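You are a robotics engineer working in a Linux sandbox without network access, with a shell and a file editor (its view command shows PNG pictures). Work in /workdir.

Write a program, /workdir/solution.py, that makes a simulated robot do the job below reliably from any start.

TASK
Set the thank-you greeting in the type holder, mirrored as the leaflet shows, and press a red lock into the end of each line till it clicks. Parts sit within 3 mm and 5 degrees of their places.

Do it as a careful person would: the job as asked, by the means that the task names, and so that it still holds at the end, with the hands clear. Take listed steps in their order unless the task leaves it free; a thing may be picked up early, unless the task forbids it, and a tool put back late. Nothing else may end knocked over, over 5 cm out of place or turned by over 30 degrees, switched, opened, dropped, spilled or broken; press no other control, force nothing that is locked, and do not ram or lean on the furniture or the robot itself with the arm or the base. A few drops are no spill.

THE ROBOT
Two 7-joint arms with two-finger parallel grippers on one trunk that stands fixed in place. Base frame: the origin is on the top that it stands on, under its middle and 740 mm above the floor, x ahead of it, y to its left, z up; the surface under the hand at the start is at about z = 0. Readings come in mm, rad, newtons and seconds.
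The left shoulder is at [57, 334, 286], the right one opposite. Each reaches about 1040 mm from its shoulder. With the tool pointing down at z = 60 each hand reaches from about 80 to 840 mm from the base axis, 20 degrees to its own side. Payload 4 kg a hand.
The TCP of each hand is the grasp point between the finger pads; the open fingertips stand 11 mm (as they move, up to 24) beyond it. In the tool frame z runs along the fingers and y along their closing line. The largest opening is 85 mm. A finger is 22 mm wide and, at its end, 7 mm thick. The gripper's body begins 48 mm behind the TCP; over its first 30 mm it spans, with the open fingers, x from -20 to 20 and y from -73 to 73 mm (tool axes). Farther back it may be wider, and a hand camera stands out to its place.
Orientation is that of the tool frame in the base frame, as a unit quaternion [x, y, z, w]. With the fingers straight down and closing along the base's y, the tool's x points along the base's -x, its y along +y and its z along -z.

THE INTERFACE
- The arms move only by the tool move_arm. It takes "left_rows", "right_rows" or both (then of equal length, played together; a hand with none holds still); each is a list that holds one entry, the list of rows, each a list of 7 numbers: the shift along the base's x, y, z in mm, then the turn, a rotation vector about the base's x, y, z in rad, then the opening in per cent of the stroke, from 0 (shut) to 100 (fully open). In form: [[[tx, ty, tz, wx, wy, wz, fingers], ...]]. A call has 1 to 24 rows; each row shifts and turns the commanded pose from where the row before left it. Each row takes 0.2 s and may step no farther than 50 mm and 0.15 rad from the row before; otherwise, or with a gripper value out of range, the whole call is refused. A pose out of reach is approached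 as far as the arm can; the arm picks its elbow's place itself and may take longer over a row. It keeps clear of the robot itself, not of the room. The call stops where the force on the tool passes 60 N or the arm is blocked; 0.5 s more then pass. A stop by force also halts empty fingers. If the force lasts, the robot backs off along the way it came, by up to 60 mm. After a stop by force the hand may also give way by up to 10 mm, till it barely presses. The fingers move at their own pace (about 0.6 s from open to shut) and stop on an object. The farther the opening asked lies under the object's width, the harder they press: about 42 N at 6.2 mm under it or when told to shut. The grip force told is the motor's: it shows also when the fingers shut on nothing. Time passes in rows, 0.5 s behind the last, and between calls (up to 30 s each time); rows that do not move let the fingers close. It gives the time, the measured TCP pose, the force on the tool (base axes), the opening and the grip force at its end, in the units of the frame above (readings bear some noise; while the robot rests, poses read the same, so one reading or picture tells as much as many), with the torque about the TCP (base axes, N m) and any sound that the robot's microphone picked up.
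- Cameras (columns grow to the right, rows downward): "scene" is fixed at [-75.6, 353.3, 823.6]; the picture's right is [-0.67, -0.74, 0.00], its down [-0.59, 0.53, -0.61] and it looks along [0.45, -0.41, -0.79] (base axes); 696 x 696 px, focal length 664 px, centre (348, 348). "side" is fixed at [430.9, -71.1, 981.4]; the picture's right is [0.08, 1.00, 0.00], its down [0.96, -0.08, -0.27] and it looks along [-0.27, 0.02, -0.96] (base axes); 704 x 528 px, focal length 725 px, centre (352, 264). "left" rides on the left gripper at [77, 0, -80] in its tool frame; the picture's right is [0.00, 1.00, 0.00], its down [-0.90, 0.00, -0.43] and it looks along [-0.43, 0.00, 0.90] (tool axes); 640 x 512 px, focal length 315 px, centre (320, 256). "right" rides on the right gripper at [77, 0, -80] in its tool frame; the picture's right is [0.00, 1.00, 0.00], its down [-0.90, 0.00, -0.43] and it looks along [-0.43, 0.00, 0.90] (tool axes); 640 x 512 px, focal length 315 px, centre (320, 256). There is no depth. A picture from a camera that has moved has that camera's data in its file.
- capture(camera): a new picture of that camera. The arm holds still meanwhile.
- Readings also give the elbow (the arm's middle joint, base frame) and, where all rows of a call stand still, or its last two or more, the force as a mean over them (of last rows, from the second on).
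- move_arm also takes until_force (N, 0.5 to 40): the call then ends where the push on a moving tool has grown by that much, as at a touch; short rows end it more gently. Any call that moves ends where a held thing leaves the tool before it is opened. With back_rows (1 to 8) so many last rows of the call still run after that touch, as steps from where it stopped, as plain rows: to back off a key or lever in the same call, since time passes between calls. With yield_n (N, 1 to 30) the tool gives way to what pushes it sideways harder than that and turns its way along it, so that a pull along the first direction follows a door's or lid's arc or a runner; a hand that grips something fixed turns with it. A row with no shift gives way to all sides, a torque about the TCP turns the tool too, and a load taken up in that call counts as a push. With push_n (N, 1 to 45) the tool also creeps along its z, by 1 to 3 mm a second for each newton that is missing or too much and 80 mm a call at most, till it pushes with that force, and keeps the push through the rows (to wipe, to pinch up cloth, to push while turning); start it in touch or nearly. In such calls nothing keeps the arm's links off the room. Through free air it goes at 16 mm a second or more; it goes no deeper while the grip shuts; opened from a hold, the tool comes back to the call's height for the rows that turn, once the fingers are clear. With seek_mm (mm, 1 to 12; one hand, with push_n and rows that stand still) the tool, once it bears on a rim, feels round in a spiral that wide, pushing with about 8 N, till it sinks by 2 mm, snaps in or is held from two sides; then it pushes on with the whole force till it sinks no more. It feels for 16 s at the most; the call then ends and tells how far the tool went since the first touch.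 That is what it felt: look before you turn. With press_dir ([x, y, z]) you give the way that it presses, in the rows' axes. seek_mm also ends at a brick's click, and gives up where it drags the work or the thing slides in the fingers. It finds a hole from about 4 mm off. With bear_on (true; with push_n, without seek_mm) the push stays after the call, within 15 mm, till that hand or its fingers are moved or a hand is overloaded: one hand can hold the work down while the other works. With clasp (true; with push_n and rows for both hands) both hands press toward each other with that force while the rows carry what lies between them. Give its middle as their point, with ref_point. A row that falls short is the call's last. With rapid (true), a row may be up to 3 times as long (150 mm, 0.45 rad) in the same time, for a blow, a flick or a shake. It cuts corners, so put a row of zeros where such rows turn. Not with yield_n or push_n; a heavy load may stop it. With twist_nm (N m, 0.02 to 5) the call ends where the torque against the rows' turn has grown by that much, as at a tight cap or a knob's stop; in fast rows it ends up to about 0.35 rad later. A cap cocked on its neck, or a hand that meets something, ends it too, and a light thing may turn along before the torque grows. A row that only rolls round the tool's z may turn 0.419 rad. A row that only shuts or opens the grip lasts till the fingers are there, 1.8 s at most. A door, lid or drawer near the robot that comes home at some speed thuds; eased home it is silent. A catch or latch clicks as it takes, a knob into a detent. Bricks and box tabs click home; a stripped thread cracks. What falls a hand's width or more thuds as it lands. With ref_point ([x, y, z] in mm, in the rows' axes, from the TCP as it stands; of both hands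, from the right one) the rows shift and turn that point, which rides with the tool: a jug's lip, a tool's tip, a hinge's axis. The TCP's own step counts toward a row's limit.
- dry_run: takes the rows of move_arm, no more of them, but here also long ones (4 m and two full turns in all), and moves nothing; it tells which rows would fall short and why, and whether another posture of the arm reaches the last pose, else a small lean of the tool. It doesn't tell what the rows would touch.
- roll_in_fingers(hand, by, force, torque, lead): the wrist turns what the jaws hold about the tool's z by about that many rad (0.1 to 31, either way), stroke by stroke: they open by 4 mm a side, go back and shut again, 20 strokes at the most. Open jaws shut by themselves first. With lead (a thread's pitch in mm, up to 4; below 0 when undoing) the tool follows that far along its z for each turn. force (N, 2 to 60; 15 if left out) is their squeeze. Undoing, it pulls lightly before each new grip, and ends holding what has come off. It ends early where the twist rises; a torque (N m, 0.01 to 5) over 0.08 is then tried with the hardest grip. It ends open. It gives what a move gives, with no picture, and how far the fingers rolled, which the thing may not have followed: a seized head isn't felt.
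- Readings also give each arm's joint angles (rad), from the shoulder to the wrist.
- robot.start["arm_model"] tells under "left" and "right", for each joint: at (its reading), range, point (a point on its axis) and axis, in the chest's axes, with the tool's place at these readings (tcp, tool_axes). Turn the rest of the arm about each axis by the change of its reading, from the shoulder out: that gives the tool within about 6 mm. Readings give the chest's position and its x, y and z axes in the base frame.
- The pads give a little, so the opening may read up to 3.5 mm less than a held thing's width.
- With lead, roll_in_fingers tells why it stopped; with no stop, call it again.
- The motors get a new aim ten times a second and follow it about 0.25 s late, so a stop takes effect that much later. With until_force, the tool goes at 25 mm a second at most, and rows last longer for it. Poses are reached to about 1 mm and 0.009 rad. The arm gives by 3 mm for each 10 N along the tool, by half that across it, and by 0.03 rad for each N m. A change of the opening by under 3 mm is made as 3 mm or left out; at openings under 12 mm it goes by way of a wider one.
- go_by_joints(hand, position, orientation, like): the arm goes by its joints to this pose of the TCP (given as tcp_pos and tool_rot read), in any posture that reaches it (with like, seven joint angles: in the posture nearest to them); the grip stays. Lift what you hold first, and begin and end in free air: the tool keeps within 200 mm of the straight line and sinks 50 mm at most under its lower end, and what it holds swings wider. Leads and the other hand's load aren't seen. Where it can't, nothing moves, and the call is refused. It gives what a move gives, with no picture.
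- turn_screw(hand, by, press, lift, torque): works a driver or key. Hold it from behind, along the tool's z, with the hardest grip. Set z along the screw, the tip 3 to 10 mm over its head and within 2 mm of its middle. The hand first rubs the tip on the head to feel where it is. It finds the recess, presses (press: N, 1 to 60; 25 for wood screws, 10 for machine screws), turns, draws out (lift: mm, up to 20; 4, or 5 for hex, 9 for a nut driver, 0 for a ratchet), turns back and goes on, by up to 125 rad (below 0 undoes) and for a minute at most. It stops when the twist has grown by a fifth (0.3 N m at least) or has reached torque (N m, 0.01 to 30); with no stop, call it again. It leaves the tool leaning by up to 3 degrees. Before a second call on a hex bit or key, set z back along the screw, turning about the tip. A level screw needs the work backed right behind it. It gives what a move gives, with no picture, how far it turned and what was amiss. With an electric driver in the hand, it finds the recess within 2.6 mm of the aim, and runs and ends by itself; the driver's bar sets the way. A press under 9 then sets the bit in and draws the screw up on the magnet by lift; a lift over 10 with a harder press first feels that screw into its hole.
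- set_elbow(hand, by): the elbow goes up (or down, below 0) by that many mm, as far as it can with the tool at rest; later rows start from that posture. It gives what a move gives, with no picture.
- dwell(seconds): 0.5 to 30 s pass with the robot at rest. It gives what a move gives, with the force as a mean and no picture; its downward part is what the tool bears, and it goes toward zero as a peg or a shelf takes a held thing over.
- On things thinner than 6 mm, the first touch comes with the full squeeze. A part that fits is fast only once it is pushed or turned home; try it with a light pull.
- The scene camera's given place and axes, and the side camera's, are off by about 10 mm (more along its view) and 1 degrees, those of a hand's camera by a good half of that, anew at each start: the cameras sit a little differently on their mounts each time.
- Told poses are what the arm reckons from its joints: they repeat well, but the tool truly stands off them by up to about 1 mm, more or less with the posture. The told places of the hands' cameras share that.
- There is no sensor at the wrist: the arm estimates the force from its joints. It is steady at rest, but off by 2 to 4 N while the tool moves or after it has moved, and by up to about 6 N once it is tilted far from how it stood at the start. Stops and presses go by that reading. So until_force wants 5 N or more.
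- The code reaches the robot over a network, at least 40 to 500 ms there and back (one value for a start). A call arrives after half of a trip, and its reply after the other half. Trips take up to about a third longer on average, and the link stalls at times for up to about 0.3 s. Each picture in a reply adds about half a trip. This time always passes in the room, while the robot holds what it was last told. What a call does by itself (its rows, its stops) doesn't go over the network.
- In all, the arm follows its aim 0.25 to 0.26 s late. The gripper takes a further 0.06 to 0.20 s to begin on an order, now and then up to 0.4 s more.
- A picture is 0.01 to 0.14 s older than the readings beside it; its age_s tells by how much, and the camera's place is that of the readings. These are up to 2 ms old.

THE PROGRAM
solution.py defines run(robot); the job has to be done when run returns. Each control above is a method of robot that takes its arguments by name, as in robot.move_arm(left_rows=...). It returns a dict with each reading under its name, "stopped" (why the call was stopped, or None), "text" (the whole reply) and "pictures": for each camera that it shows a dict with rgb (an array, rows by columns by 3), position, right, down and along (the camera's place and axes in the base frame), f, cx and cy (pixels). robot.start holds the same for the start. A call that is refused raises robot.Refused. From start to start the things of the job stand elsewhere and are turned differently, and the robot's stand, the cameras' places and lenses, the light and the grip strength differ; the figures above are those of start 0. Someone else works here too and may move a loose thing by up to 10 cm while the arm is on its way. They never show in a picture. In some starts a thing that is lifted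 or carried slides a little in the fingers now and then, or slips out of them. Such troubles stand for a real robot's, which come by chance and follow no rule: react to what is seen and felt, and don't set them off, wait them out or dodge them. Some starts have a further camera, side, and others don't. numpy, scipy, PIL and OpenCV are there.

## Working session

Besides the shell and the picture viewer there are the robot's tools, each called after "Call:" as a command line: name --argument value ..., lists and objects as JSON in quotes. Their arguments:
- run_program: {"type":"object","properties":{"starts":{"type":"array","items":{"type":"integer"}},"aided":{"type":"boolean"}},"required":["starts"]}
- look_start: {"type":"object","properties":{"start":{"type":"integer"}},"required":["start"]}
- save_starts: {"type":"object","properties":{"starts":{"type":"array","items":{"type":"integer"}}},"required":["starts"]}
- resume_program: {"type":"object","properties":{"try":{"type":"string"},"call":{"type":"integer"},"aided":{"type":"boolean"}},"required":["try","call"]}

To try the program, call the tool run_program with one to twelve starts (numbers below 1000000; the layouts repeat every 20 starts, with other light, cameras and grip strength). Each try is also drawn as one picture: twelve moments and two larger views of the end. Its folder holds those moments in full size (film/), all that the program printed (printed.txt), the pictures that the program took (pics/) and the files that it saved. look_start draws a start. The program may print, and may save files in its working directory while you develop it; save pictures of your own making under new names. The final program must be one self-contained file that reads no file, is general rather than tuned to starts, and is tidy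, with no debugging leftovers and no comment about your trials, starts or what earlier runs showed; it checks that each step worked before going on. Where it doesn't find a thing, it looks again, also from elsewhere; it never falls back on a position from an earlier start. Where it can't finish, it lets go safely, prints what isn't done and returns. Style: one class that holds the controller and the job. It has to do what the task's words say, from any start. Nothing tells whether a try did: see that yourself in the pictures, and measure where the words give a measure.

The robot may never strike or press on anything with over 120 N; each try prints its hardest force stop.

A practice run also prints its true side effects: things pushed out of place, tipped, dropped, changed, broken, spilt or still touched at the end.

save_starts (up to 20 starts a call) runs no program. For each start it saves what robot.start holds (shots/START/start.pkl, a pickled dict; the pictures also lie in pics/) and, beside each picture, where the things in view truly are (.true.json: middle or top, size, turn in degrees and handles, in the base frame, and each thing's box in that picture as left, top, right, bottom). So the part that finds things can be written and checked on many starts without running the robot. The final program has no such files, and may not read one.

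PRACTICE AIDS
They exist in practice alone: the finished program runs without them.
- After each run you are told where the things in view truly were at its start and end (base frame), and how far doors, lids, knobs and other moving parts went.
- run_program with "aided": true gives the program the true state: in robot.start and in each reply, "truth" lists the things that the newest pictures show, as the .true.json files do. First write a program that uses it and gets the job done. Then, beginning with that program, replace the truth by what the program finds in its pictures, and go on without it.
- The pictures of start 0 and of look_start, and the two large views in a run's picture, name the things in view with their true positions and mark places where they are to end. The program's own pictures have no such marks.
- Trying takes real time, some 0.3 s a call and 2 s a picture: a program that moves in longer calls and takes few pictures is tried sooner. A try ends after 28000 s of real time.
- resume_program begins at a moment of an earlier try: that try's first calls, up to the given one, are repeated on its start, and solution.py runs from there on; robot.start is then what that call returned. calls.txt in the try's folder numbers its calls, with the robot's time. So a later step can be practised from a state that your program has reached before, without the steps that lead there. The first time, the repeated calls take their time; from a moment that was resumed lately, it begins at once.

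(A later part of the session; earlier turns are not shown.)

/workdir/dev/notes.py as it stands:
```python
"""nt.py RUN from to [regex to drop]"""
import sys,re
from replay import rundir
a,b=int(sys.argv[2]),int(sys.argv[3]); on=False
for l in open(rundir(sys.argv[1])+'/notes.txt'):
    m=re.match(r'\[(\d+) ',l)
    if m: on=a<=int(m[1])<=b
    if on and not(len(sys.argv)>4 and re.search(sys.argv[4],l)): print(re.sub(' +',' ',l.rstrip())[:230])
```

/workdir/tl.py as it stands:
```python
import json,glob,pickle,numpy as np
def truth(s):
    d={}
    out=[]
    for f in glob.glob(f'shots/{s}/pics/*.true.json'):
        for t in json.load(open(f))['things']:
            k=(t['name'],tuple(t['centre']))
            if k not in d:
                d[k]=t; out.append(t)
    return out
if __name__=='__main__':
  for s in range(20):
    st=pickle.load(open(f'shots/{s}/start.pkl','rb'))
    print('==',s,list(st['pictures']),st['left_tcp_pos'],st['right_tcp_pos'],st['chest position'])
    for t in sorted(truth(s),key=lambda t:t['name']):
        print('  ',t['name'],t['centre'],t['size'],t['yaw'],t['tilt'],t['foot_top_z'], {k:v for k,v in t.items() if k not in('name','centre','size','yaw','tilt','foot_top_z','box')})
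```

```bash
cd /workdir; sed -n 520,1050p dev/p2.py
```

```text
            if best and all(distance(best.pose, other.pose) > 12 for other in found):
                found.append(best)
        return found

    def survey(self, view):
        """Takes note of the boards and loose parts; a part on the bare table must show twice."""
        if len(self.boards) < 2:
            self.boards += [board for board in find_boards(view, self.solids())
                            if all(distance(board.pose, known.pose) > 100 for known in self.boards)]
        solids = solids_of([self.holder] + self.boards + self.seated())
        blocks = self.blocks_in(view, solids)
        for part in blocks + self.locks_in(view, solids, blocks):
            before = [old for old in self.loose + self.doubtful if overlap(old, part)]
            again = [old for old in before
                     if old.kind == part.kind and distance(old.pose, part.pose) < 6]
            if part.kind == "lock" and any(old.checked for old in again):
                continue
            for old in before:
                self.forget(old)
            part.checked = part.kind != "lock"
            on_table = self.floors(part.pose[:3, 3])[0] == 0
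            (self.doubtful if on_table and not again else self.loose).append(part)

    def survey_at(self, spot, height, yaw, hands=HANDS):
        view = self.look_at((*spot, 0), height, yaw, hands=hands)
        if view:
            self.survey(view)
        return view

    def forget(self, part):
        self.loose = [other for other in self.loose if other is not part]
        self.doubtful = [other for other in self.doubtful if other is not part]

    def candidates(self, kind):
        return [part for part in self.loose if part.kind == kind]

    def missing(self, kind):
        wanted = sum(slot.kind == kind and not slot.filled for slot in self.slots)
        return len(self.candidates(kind)) < wanted

    def search(self, kind):
        """Looks from one place after another until all parts of this kind are known."""
        low, high = self.bounds()
        spots = [thing.pose[:2, 3] for thing in self.boards + [self.holder]]
        grid = [(x, y) for x in (160, high[0] - 40) for y in np.linspace(low[1], high[1], 5)]
        near = np.clip((self.trouble_spots or spots)[-1], low[:2], high[:2] - (40, 0))
        spots = sorted(spots + grid, key=lambda spot: np.linalg.norm(spot - near))
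        noticed = []
        for yaw, spot in [(180, near), (0, near), *itertools.product((0, 180), spots)]:
            view = self.survey_at(spot, 220, yaw)
            for part in self.doubtful:
                if part.kind == kind and self.missing(kind):
                    self.survey_at(part.pose[:2, 3] - (30, 0), 190, yaw)
                    self.forget(part)
            points = blots(view, self.colour_of(view, kind, self.loose), kind) if view else []
            for point in sorted(points, key=lambda point: np.linalg.norm(point[:2] - near)):
                # The leaflet's pictures seem to move from view to view, and parts do not.
                before = sum(np.linalg.norm(point - old) < 18 for old in noticed)
                before -= int(point[0] > high[0])
                noticed.append(point)
                if self.missing(kind) and before in (0, 1):
                    self.examine(kind, point, 60 * before)
            if not self.missing(kind):
                return
        if not self.candidates(kind):
            raise Hopeless(f"no {kind} is to be seen")

    def identify(self, views, kind, point):
        """How a part of this kind lies near the point, by the views that show its colour there."""
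        around = [box(*np.ravel(point[:, None] + (-12, 12)))]
        masks = [self.colour_of(view, kind, self.loose) for view in views]
        sights = [(view, mask) for view, mask in zip(views, masks)
                  if (mask[covered(view, placed(np.eye(4), around))] == 1).sum() > 50]
        if len(sights) < 2:
            return None
        (views, masks), solids = zip(*sights), self.solids()

        def best_of(guesses):
            return max((match_part(views, kind, guess, solids, LOOSELY) for guess in guesses),
                       key=lambda part: part.score)

        best = best_of(free_guesses(views, masks, kind, point))
        if kind == "border":  # Its ends count for too little in a silhouette to place it lengthwise.
            best = best_of(best.pose @ shift(x) @ turned for x in range(-24, 25, 6)
                           for turned in QUARTER_TURNS if abs(turned[0, 0]) > 0.5)
        part = self.match_resting(views, kind, best.pose, solids)
        return part if part.fair and clearance(part.pose[None, :3, 3], solids) > 4 else None

    def examine(self, kind, point, turned=0):
        """Looks at the point from three sides, and notes how a part of this kind lies there."""
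        self.use(min(HANDS, key=lambda hand: 50 * (hand != self.hand)
                     + strain(posture_for(hand, level(*point, 180) @ shift(z=50) @ DOWN))))
        roll = 120 if self.posture()[6] < 0 else -120
        yaws = bearing(point - SHOULDERS[self.hand]) + 180 + turned + np.array([roll, 0, -roll])
        views = []
        for yaw, aside in zip(yaws, (0, 55, -55)):
            view = self.look_at(point, 135, yaw, 38, HANDS, (0, -25))
            if view and any(distance(view.camera, old.camera) < 40 for old in views):
                view = self.look_at(point + aside * Y, 135, yaw, 38, HANDS, (0, -25))
            views += [view] if view else []
        self.loose = [part for part in self.loose
                      if part.kind != kind or distance(part.pose, shift(*point)) > 12]
        part = self.identify(views, kind, point)
        if part:
            part.checked = True
            self.loose = [old for old in self.loose if not overlap(old, part)] + [part]
        else:
            for view in views:
                self.survey(view)

    def confirm(self, view, part):
        """Refits a loose part in a close view, or surveys the view and tells that it is gone."""
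        angles = (0, 90, 180, 270) if part.kind != "lock" and tilt(part.pose) > 60 else (0,)
        for slides in ((0,), (-8, -4, 4, 8)):
            guesses = [part.pose @ shift(x) @ turn(Z, angle) for x in slides for angle in angles]
            found = max((self.match_resting([view], part.kind, guess, self.solids(part))
                         for guess in guesses),
                        key=lambda one: one.score + 0.1 * alike(one.pose, part.pose, 20, 20))
            if found.fair:
                break
        else:
            self.forget(part)
            self.survey(view)
            return False
        if part.kind == "lock" and angle_between(found.pose, part.pose) < 10:
            # One view of a plain face tells its height less well than it is known already.
            found.pose[:3, 3] = slide_to_height(view, found.pose[:3, 3], part.pose[2, 3])
        part.pose = found.pose
        return True

    def check_held(self, view):
        """Brings the grip up to date, as the part may have slid in the fingers."""
        tool, kind = self.tool(), self.held.kind
        middle = inverse(self.held.grip)[:3, 3]

        def slid(x, z, angle):
            slide = shift(x, 0, z) @ shift(*middle) @ turn(Y, angle) @ shift(*-middle)
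            return match_part([view], kind, tool @ slide @ inverse(self.held.grip), [],
                              (2, 0.5, 1, 0.3, 3, 0.5), tool[:3, :3])

        best = slid(0, 0, 0)
        if not best.fair or best.overall < 0.66:
            slides = itertools.product((0, -3, 3), (0, 3), (0, -10, 10))
            rival = max(itertools.starmap(slid, slides), key=lambda one: one.score)
            best = rival if rival.score > best.score + 0.08 else best
        if best.fair:
            self.held.grip = inverse(best.pose) @ tool

    # ------------------------------------------------------------ planning

    def picks(self, part, pose, grips):
        """The ways to take the part, were it at this pose, with each hand."""
        solids, bounds = self.solids(part), self.bounds()
        for grip in grips:
            room = hand_room(pose @ grip.pose, grip.width + 2 * grip.play, solids)
            for hand in HANDS if room > grip.play / 3 else ():
                cost = (self.cost_of(hand, pose @ grip.pose, bounds) + grip.cost
                        + 10 * max(0, 3 - room) + 30 * (hand != self.hand))
                if cost < np.inf:
                    yield Record(cost=cost, hand=hand, grip=grip, part=part, pose=pose)

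    def setting_moves(self, part, pose, slot):
        """Moves that take an upright part from this pose straight to its slot."""
        if tilt(pose) > 30:
            return
        solids, bounds, target = self.solids(part), self.bounds(), self.in_holder(slot).pose
        for angle in (0, 180) if part.kind in SAME_BOTH_WAYS else (0,):
            for move in self.picks(part, pose @ turn(Z, angle), setting_grips(part.kind)):
                start, end = move.pose @ move.grip.pose, target @ move.grip.pose
                move.cost += (self.cost_of(move.hand, end, bounds) + 0.05 * distance(start, end)
                              + effort(posture_for(move.hand, start), posture_for(move.hand, end)))
                if move.cost < np.inf and hand_room(end, DEPTH, solids) > 0.5:
                    move.target, move.slot = target, slot
                    yield move

    def free_spots(self, part):
        """Flat places with room for a part, each with a cost, and what stands round them."""
        corners = corners_of(solids_of(self.boards + [self.holder]))
        walls = [(pose, half) for pose, half in self.solids(part) if pose[2, 3] + half[2] > 7]
        spots = []
        for x in np.arange(140, corners[:, 0].max() - 30, 20):
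            for y in np.arange(corners[:, 1].min() + 30, corners[:, 1].max() - 30, 20):
                floors, room = self.floors((x, y, 0)), clearance(np.array([[x, y, 8.0]]), walls)
                cost = min(strain(posture_for(hand, level(x, y, 40, 180) @ DOWN)) for hand in HANDS)
                if len(floors) < 3 and room > 18 and cost < np.inf:
                    cost += 2 * max(0, 42 - room) + 20 * (floors[0] == 0) + 100 * (len(floors) - 1)
                    spots.append((cost, np.array([x, y, floors[0]])))
        return spots, walls

    def put_downs(self, hand, part, grip, up, start):
        """Poses in which the hand can put the part down with this side up, the best first."""
        spots, walls = self.free_spots(part)
        solids, bounds, options = self.solids(part), self.bounds(), []
        rest = inverse(basis(grip.closing, up))
        rests = [level(0, 0, underside(part.kind, rest), yaw) @ rest for yaw in range(0, 360, 15)]
        posture = posture_for(hand, start)
        for (cost, spot), rest in itertools.product(spots, rests):
            target = shift(*spot) @ rest
            then = posture_for(hand, target @ grip.pose)
            cost += strain(then) + effort(posture, then) + 0.15 * distance(start, target)
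            if cost < 250:
                options.append((cost, strain(then), target))
        for _, cost, target in sorted(options, key=lambda option: option[0]):
            end = target @ grip.pose
            if (self.cost_of(hand, end, bounds) < cost + 40
                    and clearance(apply(target, SHAPES[part.kind].points), walls) > 5
                    and hand_room(end, grip.width + 2 * PLAY, solids) > 1.0):
                yield target

    def within_grasp(self, part, pose, slot):
        """Whether the next move could go on from this pose."""
        if tilt(pose) < 30:
            return any(move.cost < 130 for move in self.setting_moves(part, pose, slot))
        return any(True for move in self.picks(part, pose, tipping_grips(part.kind, upward(pose)))
                   if move.cost < 170 for _ in self.targets_of(move))

    def targets_of(self, move):
        return self.put_downs(move.hand, move.part, move.grip, move.grip.then_up,
                              move.pose @ move.grip.pose)

    def staging_moves(self, parts, grips, limit, slot=None):
        """Moves that put one of the parts down elsewhere, ready for its slot if that is given."""
        picks = [move for part in parts
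                 for move in self.picks(part, part.pose, grips(part.kind, upward(part.pose)))
                 if move.cost < limit]
        best = {}
        for move in sorted(picks, key=lambda move: move.cost):
            best.setdefault((id(move.part), move.hand, *move.grip.closing), move)
        for move in best.values():
            for target in itertools.islice(self.targets_of(move), 120):
                if slot:
                    helps = (not alike(target, move.pose, 20, 20)
                             and self.within_grasp(move.part, target, slot))
                else:
                    helps = distance(target, move.pose) > 60
                if helps:
                    yield Record(**vars(move), target=target, slot=None)

    def plan(self, slot):
        """The next move for a slot: set its part, stand it up, shift it, or clear its way."""
        parts = self.candidates(slot.kind)
        parts = [part for part in parts if self.on_holder(part.pose[:3, 3])] or parts
        direct = [move for part in parts for move in self.setting_moves(part, part.pose, slot)]
        direct.sort(key=lambda move: move.cost)
        fallen = [part for part in parts if tilt(part.pose) > 30]
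        neighbours = [other for other in self.loose for part in parts if other is not part
                      and clearance(other.pose[None, :3, 3], solids_of([part])) < 40]
        for limit in (200, 450):
            for move in itertools.chain((move for move in direct if move.cost < limit),
                                        self.staging_moves(fallen, tipping_grips, limit, slot),
                                        self.staging_moves(fallen, tipping_grips, limit),
                                        self.staging_moves(parts, moving_grips, limit, slot),
                                        self.staging_moves(neighbours, moving_grips, limit)):
                return move
        for part in parts + neighbours:
            self.forget(part)
        self.misses.clear()
        raise Setback(f"there seems to be no way to take the {slot.kind}")

    # ------------------------------------------------------------ handling the parts

    def pick(self, move):
        part, grip = move.part, move.grip
        part.pose = move.pose
        self.use(move.hand)
        self.set_fingers(grip.width + 2 * grip.play)
        self.travel(hovering(part.pose @ grip.pose))
        if not self.confirm(self.look(), part) or not alike(part.pose, move.pose, 10, 15):
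            self.misses.append(move.pose @ grip.pose)
            raise Setback(f"the {part.kind} is not where it was seen")
        goal = part.pose @ grip.pose
        self.move(over(goal, 26))
        landed = self.lower(goal) > 2.5
        if not landed:
            self.set_fingers(0)
        if landed or abs(self.opening() - grip.width) > 3:
            self.misses.append(goal)
            self.set_fingers(grip.width + 2 * grip.play)
            self.move(hovering(goal))
            self.forget(part)
            self.survey(self.look())
            raise Setback(f"the fingers missed the {part.kind}")
        off = (inverse(goal) @ self.tool())[:3, 3]
        self.forget(part)
        self.held = Record(kind=part.kind, grip=grip.pose @ shift(off[0], 0, off[2]), planned=grip)
        self.move(hovering(goal))

    def release(self, play):
        """Lets go and rises; the part counts as loose until it is seen in its slot."""
        part = Record(kind=self.held.kind, pose=self.tool() @ inverse(self.held.grip), checked=True)
        opening, self.held = self.held.planned.width + 2 * play, None
        self.loose.append(part)
        self.set_fingers(opening)
        self.move(hovering(self.tool()))
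        return part

    def put_down(self, target):
        hover = hovering(target @ self.held.grip)
        self.rise_to(hover[2, 3])
        self.travel(raised(hover, np.clip(self.tool()[2, 3] - hover[2, 3], 0, 110)))
        self.check_held(self.look())
        goal = target @ self.held.grip
        self.misses.append(goal)
        self.move(over(goal, 26))
        if self.lower(goal, 8) > EARLY:
            raise Setback(f"something is in the way under the {self.held.kind}")
        part = self.release(PLAY)
        part.pose = flattened(raised(part.pose, target[2, 3] - part.pose[2, 3]))

    def set_aside(self):
        """Puts what the hand still holds down on a free spot."""
        grip = self.held.planned
        for up in (grip.then_up, grip.up):
            for target in self.put_downs(self.hand, self.held, grip, up, self.tool()):
                return self.put_down(target)
        raise Hopeless(f"there is no room to put the {self.held.kind} down")

    def sight_slot(self, entry):
        """Brings the part over its slot and looks at both it and the holder."""
        for _ in range(3):
            self.travel(hovering(self.holder.pose @ entry @ self.held.grip))
            view = self.look()
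            self.check_held(view)
            if self.track_holder(view):
                return
            self.find_holder()
        raise Setback("the holder does not show well from over the slot")

    def seat(self, slot):
        """Lowers the held part into its line and slides a block up to the one before it."""
        lock = slot.kind == "lock"
        entry = slot.pose @ shift(0 if lock else -GAP)
        for aside in (0, 0, 0.8, -0.8):
            self.sight_slot(entry)
            goal = self.holder.pose @ entry @ shift(y=aside) @ self.held.grip
            over_rails = raised(goal, RAIL - FLOOR + 2.5)
            if hand_room(goal, DEPTH, self.solids(self.held)) < 0:
                raise Setback(f"the {slot.kind} has slid too far in the fingers")
            self.move(raised(goal, 28))
            if self.lower(over_rails) < 2:
                self.settle(over_rails)
                if -3.5 < self.lower(goal, 6, 12 if lock else 8) < EARLY:
                    break
            self.move(hovering(goal))
        else:
            raise Setback(f"the {slot.kind} does not go into its line")
        if not lock:
            snug = self.holder.pose @ slot.pose @ shift(0.5, aside) @ self.held.grip
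            self.move(raised(snug, self.tool()[2, 3] - snug[2, 3] + 0.3), 1.5)
        part = self.release(2.0)
        view = self.look()
        self.track_holder(view)
        if not self.confirm(view, part):
            raise Setback(f"the {slot.kind} does not show in its line")

    def lag(self, part, slot):
        """How far back from the slot its part sits in the line; infinite if it is not in it."""
        target = self.in_holder(slot).pose
        x, _, z = (inverse(target) @ part.pose)[:3, 3]
        angles = (0, 180) if slot.kind in SAME_BOTH_WAYS else (0,)
        lined_up = any(alike(part.pose @ turn(Z, angle), target @ shift(x), 3, 6)
                       for angle in angles)
        return -x if lined_up and x < 4 and abs(z) < (5 if slot.kind == "lock" else 3) else np.inf

    def in_place(self, part, slot):
        return self.lag(part, slot) < (np.inf if slot.kind == "lock" else 2.3)

    def in_line(self, slot):
        """The loose part of the slot's kind that sits in its line, if there is one."""
        parts = [part for part in self.candidates(slot.kind) if self.lag(part, slot) < np.inf]
        return min(parts, key=lambda part: self.lag(part, slot), default=None)

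    def fill(self, slot):
        """Makes one move toward the slot's part sitting in it."""
        if self.missing(slot.kind):
            self.search(slot.kind)
        for part in self.candidates(slot.kind):
            if not part.checked:
                self.examine(part.kind, part.pose[:3, 3])
        if self.candidates(slot.kind) and not self.in_line(slot):
            move = self.plan(slot)
            self.pick(move)
            self.clicked = False
            if move.slot:
                self.seat(slot)
            else:
                self.put_down(move.target)
        part = self.in_line(slot)
        if part and self.in_place(part, slot):
            self.forget(part)
            slot.filled = True
        elif part:
            self.close_up(slot)

    def point_at(self, spot):
        """Brings the shut fingers of the better placed hand over a spot; tells their goal."""
        goals = [(hand, spot @ turn(Z, angle) @ DOWN @ shift(z=-fingertip(0)))
                 for hand in HANDS for angle in (0, 180)]
        hand, goal = min(goals, key=lambda one: self.cost_of(*one, self.bounds())
                         + 100 * (one[0] != self.hand)
                         + 100 * (not alike(one[1], self.tool(), 20, 20)))
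        self.use(hand)
        self.set_fingers(0)
        self.travel(raised(goal, 48 - spot[2, 3]))
        return goal

    def close_up(self, slot):
        """Pushes the blocks that have slid back in a line up to the arrow end again."""
        line = [other for other in self.slots[slot.index:]
                if other.kind != "lock" and other.pose[1, 3] == slot.pose[1, 3]]
        line = list(itertools.takewhile(lambda other: other.filled or self.in_line(other), line))
        last = line[-1]
        way = 4.5 + (0 if last.filled else self.lag(self.in_line(last), last))
        start = self.point_at(self.in_holder(last).pose @ shift(
            0.5 - way - WIDTH[last.kind] / 2 - PAD, 0, RAIL + 3.5 - last.pose[2, 3]))
        if self.lower(start) > 2:
            raise Setback(f"something is in the way behind the {last.kind}")
        self.settle(start)
        along = self.holder.pose[:3, 0]
        self.move(shift(*way * along) @ start, 2.0)
        self.move(shift(*(way - 2) * along) @ start)
        self.move(hovering(self.tool()))
        for other in line:
            self.forget(self.in_line(other))
            other.filled = True
        self.unsure = True

    def press(self, slot):
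        """Presses a lock home with the shut fingers, a little harder each time, till it clicks."""
        goal = self.point_at(self.in_holder(slot).pose @ shift(-5.5, 0, LOCK_HEIGHT / 2))
        self.lower(goal, 5)
        depth, unloaded = 0, min(0, self.load())
        while not self.clicked and depth < 22 and self.load() - unloaded < 49:
            if not self.play([(0, 0, -2.5, 0, 0, 0), np.zeros(6)]):
                break
            depth += 2.5
        self.play([(0, 0, depth + 5, 0, 0, 0)])
        self.move(hovering(goal))
        if not self.clicked:
            raise Setback("the lock has not clicked")

    # ------------------------------------------------------------ the job

    def persist(self, step, *arguments, tries=3):
        for attempt in range(tries):
            try:
                if attempt:
                    self.rise_to(85)
                return step(*arguments)
            except (Setback, self.robot.Refused) as setback:
                print(f"Trying again: {setback}.")
                self.unsure = True
                self.trouble_spots.append(self.tool()[:2, 3])
        raise Hopeless(f"{step.__name__} failed {tries} times")

    def explore(self):
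        """Calibrates each hand's camera and looks over the things on its side."""
        for self.hand in HANDS:
            self.rise_to(380)
        for hand, side in HANDS.items():
            self.use(hand)
            self.persist(self.calibrate)
            self.persist(self.survey_at, (250, 200 * side), 290, 20 * side, [hand])

    def inspect(self):
        """Looks the holder over: a slot stays filled if its part shows in it or is covered."""
        unseen = [slot for slot in self.slots if slot.filled and not slot.clicked]
        for yaw in (0, 180, 90):
            view = self.look_at(self.holder.pose[:3, 3], 190, yaw)
            if not view or not self.track_holder(view):
                view = self.find_holder()
            parts = [self.match_resting([view], slot.kind, self.in_holder(slot).pose,
                                        self.solids(slot)) for slot in unseen]
            unseen = [slot for slot, part in zip(unseen, parts)
                      if not part.fair or not self.in_place(part, slot)]
            if not unseen:
                break
        self.survey(view)
        for slot in self.undone()[:1]:
            if self.missing(slot.kind):
                self.search(slot.kind)
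        on_top = solids_of(part for part in self.loose if self.on_holder(part.pose[:3, 3]))
        for slot in unseen:
            face = raised(self.in_holder(slot).pose, BODY)[None, :3, 3]
            slot.filled = bool(on_top) and clearance(face, on_top) < 15
        self.unsure = bool(unseen)

    def undone(self):
        return [slot for slot in self.slots
                if not slot.filled or slot.kind == "lock" and not slot.clicked]

    def advance(self):
        """Takes the next step of the job: the blocks line by line, then the locks."""
        if self.held:
            self.set_aside()
        if self.unsure:
            self.inspect()
        for slot in self.undone()[:1]:
            if not slot.filled:
                self.fill(slot)
            if slot.filled and slot.kind == "lock":
                if not self.clicked:
                    self.press(slot)
                slot.clicked, self.clicked = True, False
            self.unsure |= not self.undone()

    def withdraw(self):
        """Lets go of anything held, on whatever is under it, and takes the hand away."""
        if self.held:
            self.lower(raised(self.tool(), -self.tool()[2, 3]))
            self.release(PLAY)
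        self.park()

    def run(self):
        try:
            self.explore()
            for _ in range(5 * len(self.slots)):
                if self.undone() or self.unsure:
                    self.persist(self.advance, tries=8)
        except Hopeless as trouble:
            print(f"Giving up: {trouble}.")
        try:
            self.persist(self.withdraw)
        except Hopeless as trouble:
            print(f"The hand is not clear: {trouble}.")
        undone = ", ".join(slot.kind for slot in self.undone())
        print(f"Not done: {undone}." if undone else "The greeting is set and locked.")


def run(robot):
    Typesetter(robot).run()
```

```bash
cd /workdir/dev; cat bt.py; cat vw.py; cat drops3.py; cat tail.py; cat ed.py
```

```text
"""Border detection on all recorded views of the border-drop runs, against the truth."""
from vw import *
def truth(R,i):
    T=R.L[i][2].get('truth'); T=T['things'] if isinstance(T,dict) else T
    return next((q for q in T or [] if 'border' in q['name']),None)
tot=[0,0,0]
for name in sys.argv[1:]:
    R=Run(name); h=[float(x) for x in re.findall(r'calibrated .*\((\S+) (\S+) \S+ y(\S+)',R.notes)[-1]]
    t=setter((h[0],h[1],0,h[2]),10)
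    t.boards=[Record(kind='board',pose=level(float(a),float(b),0,float(c))) for a,b,c in re.findall(r'board\((\S+) (\S+) \S+ y(\S+)',R.notes)[:2]]
    first=int(re.search(r'\[(\d+) \S+ DROP',R.notes)[1]); seen={}
    for i in R.caps:
        q=truth(R,i) if i>first else None
        if not q or q['centre'][2]>48 or q['tilt']>60: continue
        v=R.view(i); c=np.array(q['centre'],float)
        ends=c+np.outer([-60,60],turn(Z,q['yaw'])[:3,0])
        key=(*np.round(c/4)*4,q['tilt'])
        if not in_picture(v,project(v,ends),5).all() or hidden(ends,v.camera[:3,3],v.gripper).any() or len(seen.get(key,''))>=5: continue
        t0=time.time(); S=solids_of([t.holder]+t.boards+t.seated())
        f=[p for p in t.blocks_in(v,S) if p.kind=='border']
        ok=bool(f) and np.linalg.norm(f[0].pose[:3,3]+1.3*Z-c)<4 and abs((bearing(f[0].pose[:,0])-q['yaw']+180)%360-180)<5
        seen[key]=seen.get(key,'')+('+' if ok else 'X' if f else '-'); tot[0 if ok else 2 if f else 1]+=1
        if not ok: print('   ',name,i,F(f[0]) if f else None,q['centre'],q['yaw'],q['tilt'],'%.1fs'%(time.time()-t0),flush=True)
    print(name,{tuple(map(int,k)):s for k,s in seen.items()},flush=True)
print(tot)
import sys,re,glob,time; sys.path.insert(0,'/workdir/dev')
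from replay import *
from PIL import Image
np.set_printoptions(suppress=True,precision=2,linewidth=200)
G={'__name__':'sol'}
exec(compile(''.join(open('/workdir/dev/'+f).read() for f in('p1.py','p2.py')),'/workdir/solution.py','exec'),G)
globals().update({k:v for k,v in G.items() if not k.startswith('__') and k not in('run',)})
def P(T): return '(%.1f %.1f %.1f y%.1f t%.1f)' % (*T[:3, 3], bearing(T[:, 0] if abs(T[2,0])<.7 else -T[:,2]), tilt(T))
def F(f): return '%s%s s%.2f o%.2f l%.2f' % (f.kind, P(f.pose), f.support, f.overall, getattr(f, 'score', f.overall) - f.overall)
class Run:
    def __init__(s,n):
        s.L=load(n); s.dir=rundir(n); s.notes=open(s.dir+'/notes.txt').read()
        s.mount={h:twist(np.array(eval(m))) for h,m in re.findall(r'calibrated (\w+) (\[.*?\])',s.notes)}
        s.caps=[i for i,l in enumerate(s.L) if l[0]=='capture']
    def view(s,i,cal=True):
        h=s.L[i][1]['camera']; r=[l[2] for l in s.L[:i] if isinstance(l[2],dict) and h+'_tcp_pos' in l[2]][-1]
        tool=frame(Rotation.from_quat(r[h+'_tool_rot']).as_matrix(),r[h+'_tcp_pos'])
        v=make_view(s.L[i][2]['pictures'][h],s.mount[h] if cal else np.eye(4),tool,r[h+'_grip_width']); v.hand=h; v.i=i; v.rgb=s.L[i][2]['pictures'][h]['rgb']
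        return v
def crop(v,point,fits=(),r=60,k=4,img=None):
    c=np.round(project(v,np.array(point,float))).astype(int)
    im=v.rgb if img is None else img
    if im.ndim==2: im=np.dstack([im.astype(np.uint8)*(255 if im.dtype==bool else 1)]*3)
    M=np.array([[k,0,-k*(c[0]-r)+(k-1)/2],[0,k,-k*(c[1]-r)+(k-1)/2]],float)
    im=cv2.warpAffine(np.ascontiguousarray(im),M,(2*r*k,2*r*k),flags=cv2.INTER_CUBIC)
    for f in fits:
        for m in f.matches:
            if m.view is v:
                for p,o,w in zip(project(v,apply(f.pose,m.points)),m.offset,m.weight):
                    cv2.circle(im,tuple(np.round(M@np.r_[p,1]).astype(int).tolist()),1,(0,255,0) if abs(o)<.8 and w>.2 else (0,120,255),-1)
    im=np.ascontiguousarray(im[::-1,::-1]); cv2.putText(im,str(getattr(v,'i','')),(3,14),0,.5,(255,255,0),1)
    return im
def sheet(ims,c,out='/workdir/pics/x.png'):
    h=max(i.shape[0] for i in ims); w=max(i.shape[1] for i in ims)
    S=np.zeros((h*((len(ims)+c-1)//c),w*c,3),np.uint8)
    for n,i in enumerate(ims): S[h*(n//c):h*(n//c)+i.shape[0],w*(n%c):w*(n%c)+i.shape[1]]=i
    Image.fromarray(S).save(out)
def setter(holder,filled=0):
    t=Typesetter(Record(start={})); t.holder=Record(kind='holder',pose=level(*holder))
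    for s in t.slots[:filled]: s.filled=True
    return t
if __name__=='__main__':
    R=Run(sys.argv[1]); ims=[]
    for i in sys.argv[3:]:
        i=max(c for c in R.caps if c<=int(i)); im=np.ascontiguousarray(list(R.L[i][2]['pictures'].values())[0]['rgb'][::-1,::-1]); cv2.putText(im,str(i),(3,20),0,.7,(255,255,0),2); ims.append(im)
    sheet(ims,int(sys.argv[2]))
# Harness: drops the border several times along its way, and leaves the locks out.
_rng = None
_seat = Typesetter.seat
_count = [0]
def _seat_or_drop(self, slot):
    global _rng
    if _rng is None: _rng = np.random.default_rng(int(abs(_R.start['left_tcp_pos'][0]) * 1000))
    if slot.kind == 'border' and _count[0] < _DROP:
        _count[0] += 1
        tool, end = self.tool(), self.in_holder(slot).pose @ self.held.grip
        if _count[0] == 1: _count.append(tool)
        first = _count[1]
        for _ in range(60):
            f = _rng.uniform(0.1, 1.0)
            p = first[:3, 3] + f * (end - first)[:3, 3] + _rng.normal(0, 6, 3)
            lean = _rng.uniform(0, 20) if _rng.random() < 0.6 else _rng.uniform(40, 62)
            pose = turn(Z, _rng.uniform(-90, 90)) @ turn(_rng.choice([-1, 1]) * tool[:3, 0], lean) @ tool
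            pose[:3, 3] = (p[0], p[1], 84 + 0.3 * lean)
            if self.cost_of(self.hand, pose, self.bounds(), STROKE) < 30:
                self.travel(pose); _note('DROP', slot.kind, _p(pose))
                held, self.held = self.held, None
                self.set_fingers(60); self.rise_to(130); self.set_fingers(0)
                self.unsure = True; self.trouble_spots.append(self.tool()[:2, 3])
                return
    return _seat(self, slot)
Typesetter.seat = _seat_or_drop
_undone = Typesetter.undone
Typesetter.undone = lambda self: [s for s in _undone(self) if s.kind != 'lock']


# ======================= development only
import pickle as _pk, time as _tm, traceback as _tb
_plain_run = run
class _Rec:
    def __init__(s, r):
        s.r, s.start, s.Refused, s.log = r, r.start, r.Refused, [('start', {}, {k: v for k, v in r.start.items() if k != 'pictures'})]
        s.t = 0
    def __getattr__(s, name):
        def call(**kw):
            try:
                o = getattr(s.r, name)(**kw)
            except s.Refused as e:
                s.log.append((name, kw, str(e))); _note('REFUSED', name, str(e)[:200]); raise
            s.t = o.get('time_s', s.t)
            s.log.append((name, kw, o))
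            if name == 'dry_run' and 'every row' not in o['text']: _note('dry:', o['text'][:260].replace('\n', ' | '))
            if name in ('move_arm', 'go_by_joints'):
                if o['stopped'] and 'as much as was asked' not in o['stopped']: _note('STOP', o['stopped'][:200])
                if o.get('heard'): _note('heard', o['heard'], [o[h + '_ft_force'] for h in HANDS])
                if 'out of reach' in o['text']: _note('SHORT', [l for l in o['text'].split('\n') if 'reach' in l][0][:200])
            return o
        return call
_R = None
_LOG = []
def _note(*a):
    _LOG.append('[%d %.0fs] ' % (len(_R.log) - 1, _R.t) + ' '.join(str(x) for x in a))
def _p(T): return '(%.1f %.1f %.1f y%.1f t%.1f)' % (*T[:3, 3], bearing(T[:, 0] if abs(T[2, 0]) < .7 else -T[:, 2]), tilt(T))
def _f(f): return '%s%s s%.2f o%.2f l%.2f' % (f.kind, _p(f.pose), f.support, f.overall, getattr(f, 'score', f.overall) - f.overall)
def _wrap(name, before=None, after=None):
    old = getattr(Typesetter, name)
    def new(self, *a, **k):
        if before: before(self, *a, **k)
        r = old(self, *a, **k)
        if after: after(self, r, *a, **k)
        return r
    new.__name__ = name
    setattr(Typesetter, name, new)
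def _six(T): return np.round(np.r_[T[:3, 3], rotation_between(np.eye(4), T)], 2).tolist()
_wrap('calibrate', after=lambda s, r: _note('calibrated', s.hand, _six(s.mount[s.hand]), _p(s.holder.pose)))
_wrap('survey', before=lambda s, v: _M and _note('   last', *[_f(m) for m in sorted(_M, key=lambda m: -m.score)[:2]]), after=lambda s, r, v: _note('survey', s.hand, *['\n      ' + _f(p) + d for L, d in ((s.boards, ''), (s.loose, ''), (s.doubtful, ' ?')) for p in L if hasattr(p, 'matches') and p.matches[0].view is v]) or _M.clear())
_wrap('plan', after=lambda s, m, slot: _note('PLAN', slot.kind, m.hand, m.part.kind, _p(m.pose), '->', 'slot' if m.slot else _p(m.target), 'gripcost', m.grip.cost, 'cost %.0f' % m.cost, *[posture_for(m.hand, p @ m.grip.pose)[4:].round().astype(int).tolist() for p in (m.pose, m.target)]))
_M = []
_ls = least_squares
def least_squares(f, x, **k):
    r = _ls(f, x, **k)
    if not k: _note('residual', abs(r.fun).max().round(1))
    return r
_match_part = match_part
def match_part(*a, **k):
    r = _match_part(*a, **k); _M.append(r); return r
_wrap('inspect', before=lambda s: _M.clear(), after=lambda s, r: _note('inspect', [sl.kind for sl in s.slots if sl.filled], 'min', min([round(m.score, 2) for m in _M if m.fair] + [9])))
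def _truth(point):
    for n, k, o in _R.log[::-1]:
        if isinstance(o, dict) and o.get('truth'):
            T = o['truth']; T = T['things'] if isinstance(T, dict) else T
            t = min(T, key=lambda t: np.linalg.norm(np.subtract(t['centre'], point)))
            return 'TRUE %s %s y%s t%s %s' % (t['name'], t['centre'], t.get('yaw'), t.get('tilt'), t.get('foot_top_z'))
    return ''
def _up(T): return 'up%s lean%.0f' % (upward(T).astype(int).tolist(), leaning(T))
def _rivals():
    L = sorted([m for m in _M if len(m.matches) > 1], key=lambda m: -m.score)
    R = [m for m in L if abs(upward(m.pose) - upward(L[0].pose))[2] > 0.5 or m.pose[:3, 2] @ L[0].pose[:3, 2] < 0.5]
    return [_f(m) + ' ' + _up(m.pose) for m in L[:1] + R[:1]]
_wrap('examine', before=lambda s, k, p, *a: _note('examine', k, np.round(p)))
_wrap('identify', before=lambda s, *a: _M.clear(), after=lambda s, r, v, k, p: _note('      =>', _f(r) if r else None, '|', *_rivals(), _truth(p)))
_wrap('close_up', before=lambda s, sl: _note('CLOSE UP', sl.kind, '%.1f' % s.lag(s.in_line(sl), sl)))
_wrap('search', before=lambda s, k: _note('search', k))
_wrap('go_by_joints', after=lambda s, r, q: r and abs(s.posture() - q).max() > 12 and _note('POSTURE', s.hand, q.round(), s.posture().round()))
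_wrap('confirm', before=lambda s, v, p, **k: (_M.clear(), _note('  confirm', p.kind, _p(p.pose))), after=lambda s, r, v, p, **k: _note('      ->', *[_f(m) for m in sorted(_M, key=lambda m: -m.score)[:2]], 'H', _six(inverse(s.holder.pose) @ p.pose) if distance(s.holder.pose, p.pose) < 95 else ''))
_G = []
_wrap('check_held', before=lambda s, v: (_M.clear(), _G.append(s.held.grip)), after=lambda s, r, v: _note('  held', len(_M), _f(max(_M, key=lambda m: m.score)), 'change', _six(inverse(s.held.grip) @ _G[-1])))
_wrap('track_holder', after=lambda s, r, v: _note('  holder', r, _f(s.holder) if r else ''))
_wrap('lower', after=lambda s, r, g, *a: _note('  lower %.1f' % r, 'xy', np.round((s.tool() - g)[:2, 3], 1), 'touch' if s.reading['stopped'] else ''))
_wrap('set_fingers', after=lambda s, r, o: _note('  fingers', o, s.opening(), s.reading[s.hand + '_ft_force']))
#DROPS
def run(robot):
    global _R
    _R = _Rec(robot)
    global print
    _print = print
    print = lambda *a: (_note('PRINT', *a), _print('[%d]' % (len(_R.log) - 1), *a))
    t = _tm.process_time()
    try:
        _plain_run(_R)
    except Exception:
        _note(_tb.format_exc()); _print(_tb.format_exc()[-600:])
    finally:
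        _print('cpu %.0f s, sim %.0f s, calls %d' % (_tm.process_time() - t, _R.t, len(_R.log)))
        open('notes.txt', 'w').write('\n'.join(_LOG) + '\n')
        if type(robot).__name__ != 'Replay':
            for _, _, o in _R.log:
                if isinstance(o, dict):
                    for p in o.get('pictures', {}).values():
                        p['rgb'] = cv2.imencode('.png', np.asarray(p['rgb'], np.uint8))[1]
            _pk.dump(_R.log, open('log.pkl', 'wb'))
class Ed:
    def __init__(s,f): s.f='/workdir/dev/'+f; s.s=open(s.f).read()
    def rep(s,a,b):
        assert s.s.count(a)==1,(s.s.count(a),a); s.s=s.s.replace(a,b)
    def between(s,a,b,new):
        assert s.s.count(a)==1,(s.s.count(a),a); i=s.s.index(a); j=s.s.index(b,i); s.s=s.s[:i]+new+s.s[j:]
    def save(s): open(s.f,'w').write(s.s)
```

```bash
cd /workdir/dev; cat plansim.py; cat mc.py; ls ../runs | tail -40; df -h /workdir | tail -1
```

```text
import sys,os; sys.path[:0]=['/workdir/dev','/workdir']; os.chdir('/workdir')
from vw import *
from tl import truth
def kind_of(n):
    return 'lock' if 'lock' in n.split() else 'border' if 'border' in n else 'heart' if 'heart' in n else n.split()[1].upper() if n.startswith('letter') else None
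def world(s,rng):
    T=truth(s); h=[t for t in T if t['name']=='type holder'][0]
    t=setter((*h['centre'][:2],0,h['yaw'])); groups={True:[],False:[]}
    for p in T:
        k=kind_of(p['name'])
        if not k: continue
        rest=np.eye(4) if p['tilt']<30 else turn(Y,rng.choice([-90,90])) if p['foot_top_z'][1]-p['foot_top_z'][0]<22 else turn(X,rng.choice([-90,90]))
        pose=level(*p['centre'][:2],p['foot_top_z'][0]+underside(k,rest),p['yaw'])@rest
        t.loose.append(Record(kind=k,pose=pose,checked=True))
        if p['foot_top_z'][0]>3: groups[p['centre'][1]>h['centre'][1]].append((t.loose[-1],p['yaw']))
    for g in groups.values():
        ys=[y for _,y in g if abs(y+90)<25]; yaw=max(set(ys),key=ys.count) if ys else -90
        pts=apply(turn(Z,-yaw),np.vstack([apply(p.pose,SHAPES[p.kind].corners) for p,_ in g])); c=apply(turn(Z,yaw),(pts.min(0)+pts.max(0))/2)
        t.boards.append(Record(kind='board',pose=level(c[0],c[1],0,yaw)))
    return t,[x for x in T if 'leaflet' in x['name']]
def simulate(t,verbose=False):
    out=[]
    for slot in t.slots:
        for n in range(8):
            try: m=t.plan(slot)
            except Setback as e: out.append('HOPELESS %s %s'%(slot.kind,[P(p.pose) for p in t.candidates(slot.kind)])); return out
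            t.hand=m.hand; t.forget(m.part)
            out.append('%s%s%s%s'%(m.part.kind,m.hand[0],'' if m.slot else '*',' %d/%d'%(m.cost,m.grip.cost) if m.cost>90 or m.grip.cost else '')+(P(m.pose)+P(m.target) if verbose else ''))
            if m.slot: slot.filled=True; break
            t.loose.append(Record(kind=m.part.kind,pose=m.target,checked=True)); t.misses.append(m.target@m.grip.pose)
        else: out.append('LOOP'); return out
        if slot.kind=='lock':
            top=t.in_holder(slot).pose@shift(-5.5,0,LOCK_HEIGHT/2+fingertip(0))
            c=min(t.cost_of(h,top@turn(Z,a)@DOWN,t.bounds(),0) for h in HANDS for a in(0,180))
            if c>30: out.append('PRESS %.0f'%c)
    return out
if __name__=='__main__':
  for s in range(20):
    t0=time.time(); t,_=world(s,np.random.default_rng(s)); print(s,', '.join(simulate(t)),'%.0fs'%(time.time()-t0))
"""Offline: drop a part at random and see whether the planner can get it to its slot."""
from plansim import *
import pickle,copy
def gap(t,kind,pose,walls):
    pts=apply(pose,SHAPES[kind].points); own=solids_of([Record(kind=kind,pose=pose)])[:1]
    others=[apply(o.pose,SHAPES[o.kind].points) for o in t.loose+t.seated()]
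    return min([clearance(pts,walls),clearance(pose[None,:3,3],walls)-5]+[clearance(np.vstack(others),own)] )
def case(n):
    rng=np.random.default_rng(n); t,_=world(n%20,rng); k=rng.integers(14)
    for slot in t.slots[:k]:
        t.forget(t.candidates(slot.kind)[0]); slot.filled=True
    slot=t.slots[k]; part=t.candidates(slot.kind)[0]; t.forget(part); kind=slot.kind
    for other in t.candidates(kind): other.kind=other.kind
    a,b=part.pose[:2,3],t.in_holder(slot).pose[:2,3]
    for _ in range(1000):
        xy=a+rng.uniform(0,1)*(b-a)+rng.normal(0,30,2)
        rest=RESTS[rng.choice(6,p=[.3,.2,.125,.125,.125,.125]) if kind!='border' else rng.choice([0,1,4,5])]
        if kind=='lock' and rest is RESTS[1] and rng.random()<.7: continue
        floor=t.floors((*xy,0))[0]
        walls=[(p,h) for p,h in t.solids() if p[2,3]+h[2]>floor+.5]
        pose=level(*xy,floor+underside(kind,rest),rng.uniform(0,360))@rest
        if gap(t,kind,pose,walls)<0.1: continue
        if rng.random()<.6:
            d=unit(np.r_[rng.normal(0,1,2),0])
            for _ in range(30):
                if gap(t,kind,shift(*d)@pose,walls)<0.1: break
                pose=shift(*d)@pose
        if t.floors(pose[:3,3])[0]==floor: break
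    t.loose.insert(0,Record(kind=kind,pose=pose,checked=True))
    return t,k
def finish(t,k):
    out=[]; kind=t.slots[k].kind
    for slot in t.slots[k:]:
        if slot.kind!=kind:
            t.forget(t.candidates(slot.kind)[0]); slot.filled=True; continue
        for n in range(10):
            try: m=t.plan(slot)
            except Setback as e: return out+['HOPELESS']
            t.hand=m.hand; t.forget(m.part)
            out.append('%s%s%s%s'%(m.part.kind,m.hand[0],'' if m.slot else '*',' %d/%d'%(m.cost,m.grip.cost) if m.cost>90 or m.grip.cost else ''))
            if m.slot: slot.filled=True; break
            t.loose.append(Record(kind=m.part.kind,pose=m.target,checked=True)); t.misses.append(m.target@m.grip.pose)
        else: return out+['LOOP']
    return out
if __name__=='__main__':
    cases=eval(sys.argv[1]); bad=[]
    for n in cases:
        t,k=case(n); p=t.loose[0]; near=sorted((round(distance(p.pose,o.pose)),o.kind) for o in t.loose[1:]+t.seated())[:2]
        d='%d %s %s up%s floor%s near%s'%(n,p.kind,P(p.pose),upward(p.pose).astype(int),t.floors(p.pose[:3,3]),near)
        t0=time.time(); out=finish(t,k)
        if out[-1] in('HOPELESS','LOOP'): bad.append(n)
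        if out[-1] in('HOPELESS','LOOP') or len(sys.argv)>2 or time.time()-t0>30: print(d,out,'%.0fs'%(time.time()-t0),flush=True)
    print(len(bad),'of',len(cases),bad)
014_start5
014_start6
014_start7
015_start10
015_start5
015_start8
015_start9
016_start12
016_start13
016_start14
016_start15
017_start13
017_start14
017_start16
017_start5
017_start8
017_start9
018_start17
018_start18
018_start19
019_start20
019_start21
019_start22
019_start23
019_start24
019_start25
020_start26
020_start27
020_start28
020_start29
020_start30
020_start31
020_start32
021_start27
022_start27
023_start12
023_start27
023_start3
023_start7
023_start9
/dev/vda        252G  3.5G   78G   5% /
```

```bash
cd /workdir/dev; python3 vw.py 23.7 3 321 323 325 328 331 335; python3 notes.py 23.7 315 340 "fingers|last" | cut -c1-220 | head -40
```

```text
[315 626s] DROP border (227.2 -73.9 88.7 y-119.9 t160.8)
[321 636s] holder True holder(228.3 -93.4 0.2 y172.9 t0.1) s0.62 o0.68 l0.00
[324 650s] holder True holder(228.4 -93.6 0.2 y172.9 t0.1) s0.58 o0.65 l0.00
[327 660s] holder True holder(228.1 -93.6 0.5 y172.9 t0.1) s0.63 o0.68 l0.00
[327 660s] survey left
[327 660s] search border
[330 672s] survey left
 lock(191.9 121.1 16.7 y90.7 t80.8) s0.77 o0.74 l1.00
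 lock(190.3 57.3 16.0 y87.6 t0.1) s0.75 o0.80 l1.00
[330 672s] examine border [217. -37. 18.]
[337 694s] => None | border(216.0 -46.6 34.9 y60.7 t163.8) s0.21 o0.33 l0.64 up[0, 0, -1] lean16 border(216.1 -46.1 35.4 y-119.1 t90.1) s0.24 o0.24 l0.45 up[0, -1, 0] lean17 TRUE wavy border stamp [215.0, -46.0, 31.0] y-
[337 694s] survey left
 lock(193.0 119.5 16.0 y87.8 t0.1) s0.88 o0.84 l1.00
 lock(190.8 57.5 16.1 y88.1 t0.1) s0.76 o0.80 l1.00
[337 694s] survey left
[337 694s] survey left
 lock(192.9 119.8 16.0 y88.9 t0.1) s0.70 o0.77 l1.00
 lock(190.6 57.5 16.0 y87.9 t0.0) s0.73 o0.85 l1.00
[340 726s] survey left
 lock(192.8 120.7 16.0 y87.0 t1.9) s0.73 o0.80 l1.00
 lock(190.5 58.2 16.0 y-92.3 t0.1) s0.84 o0.74 l1.00
[340 726s] examine border [218. -36. 18.]
```

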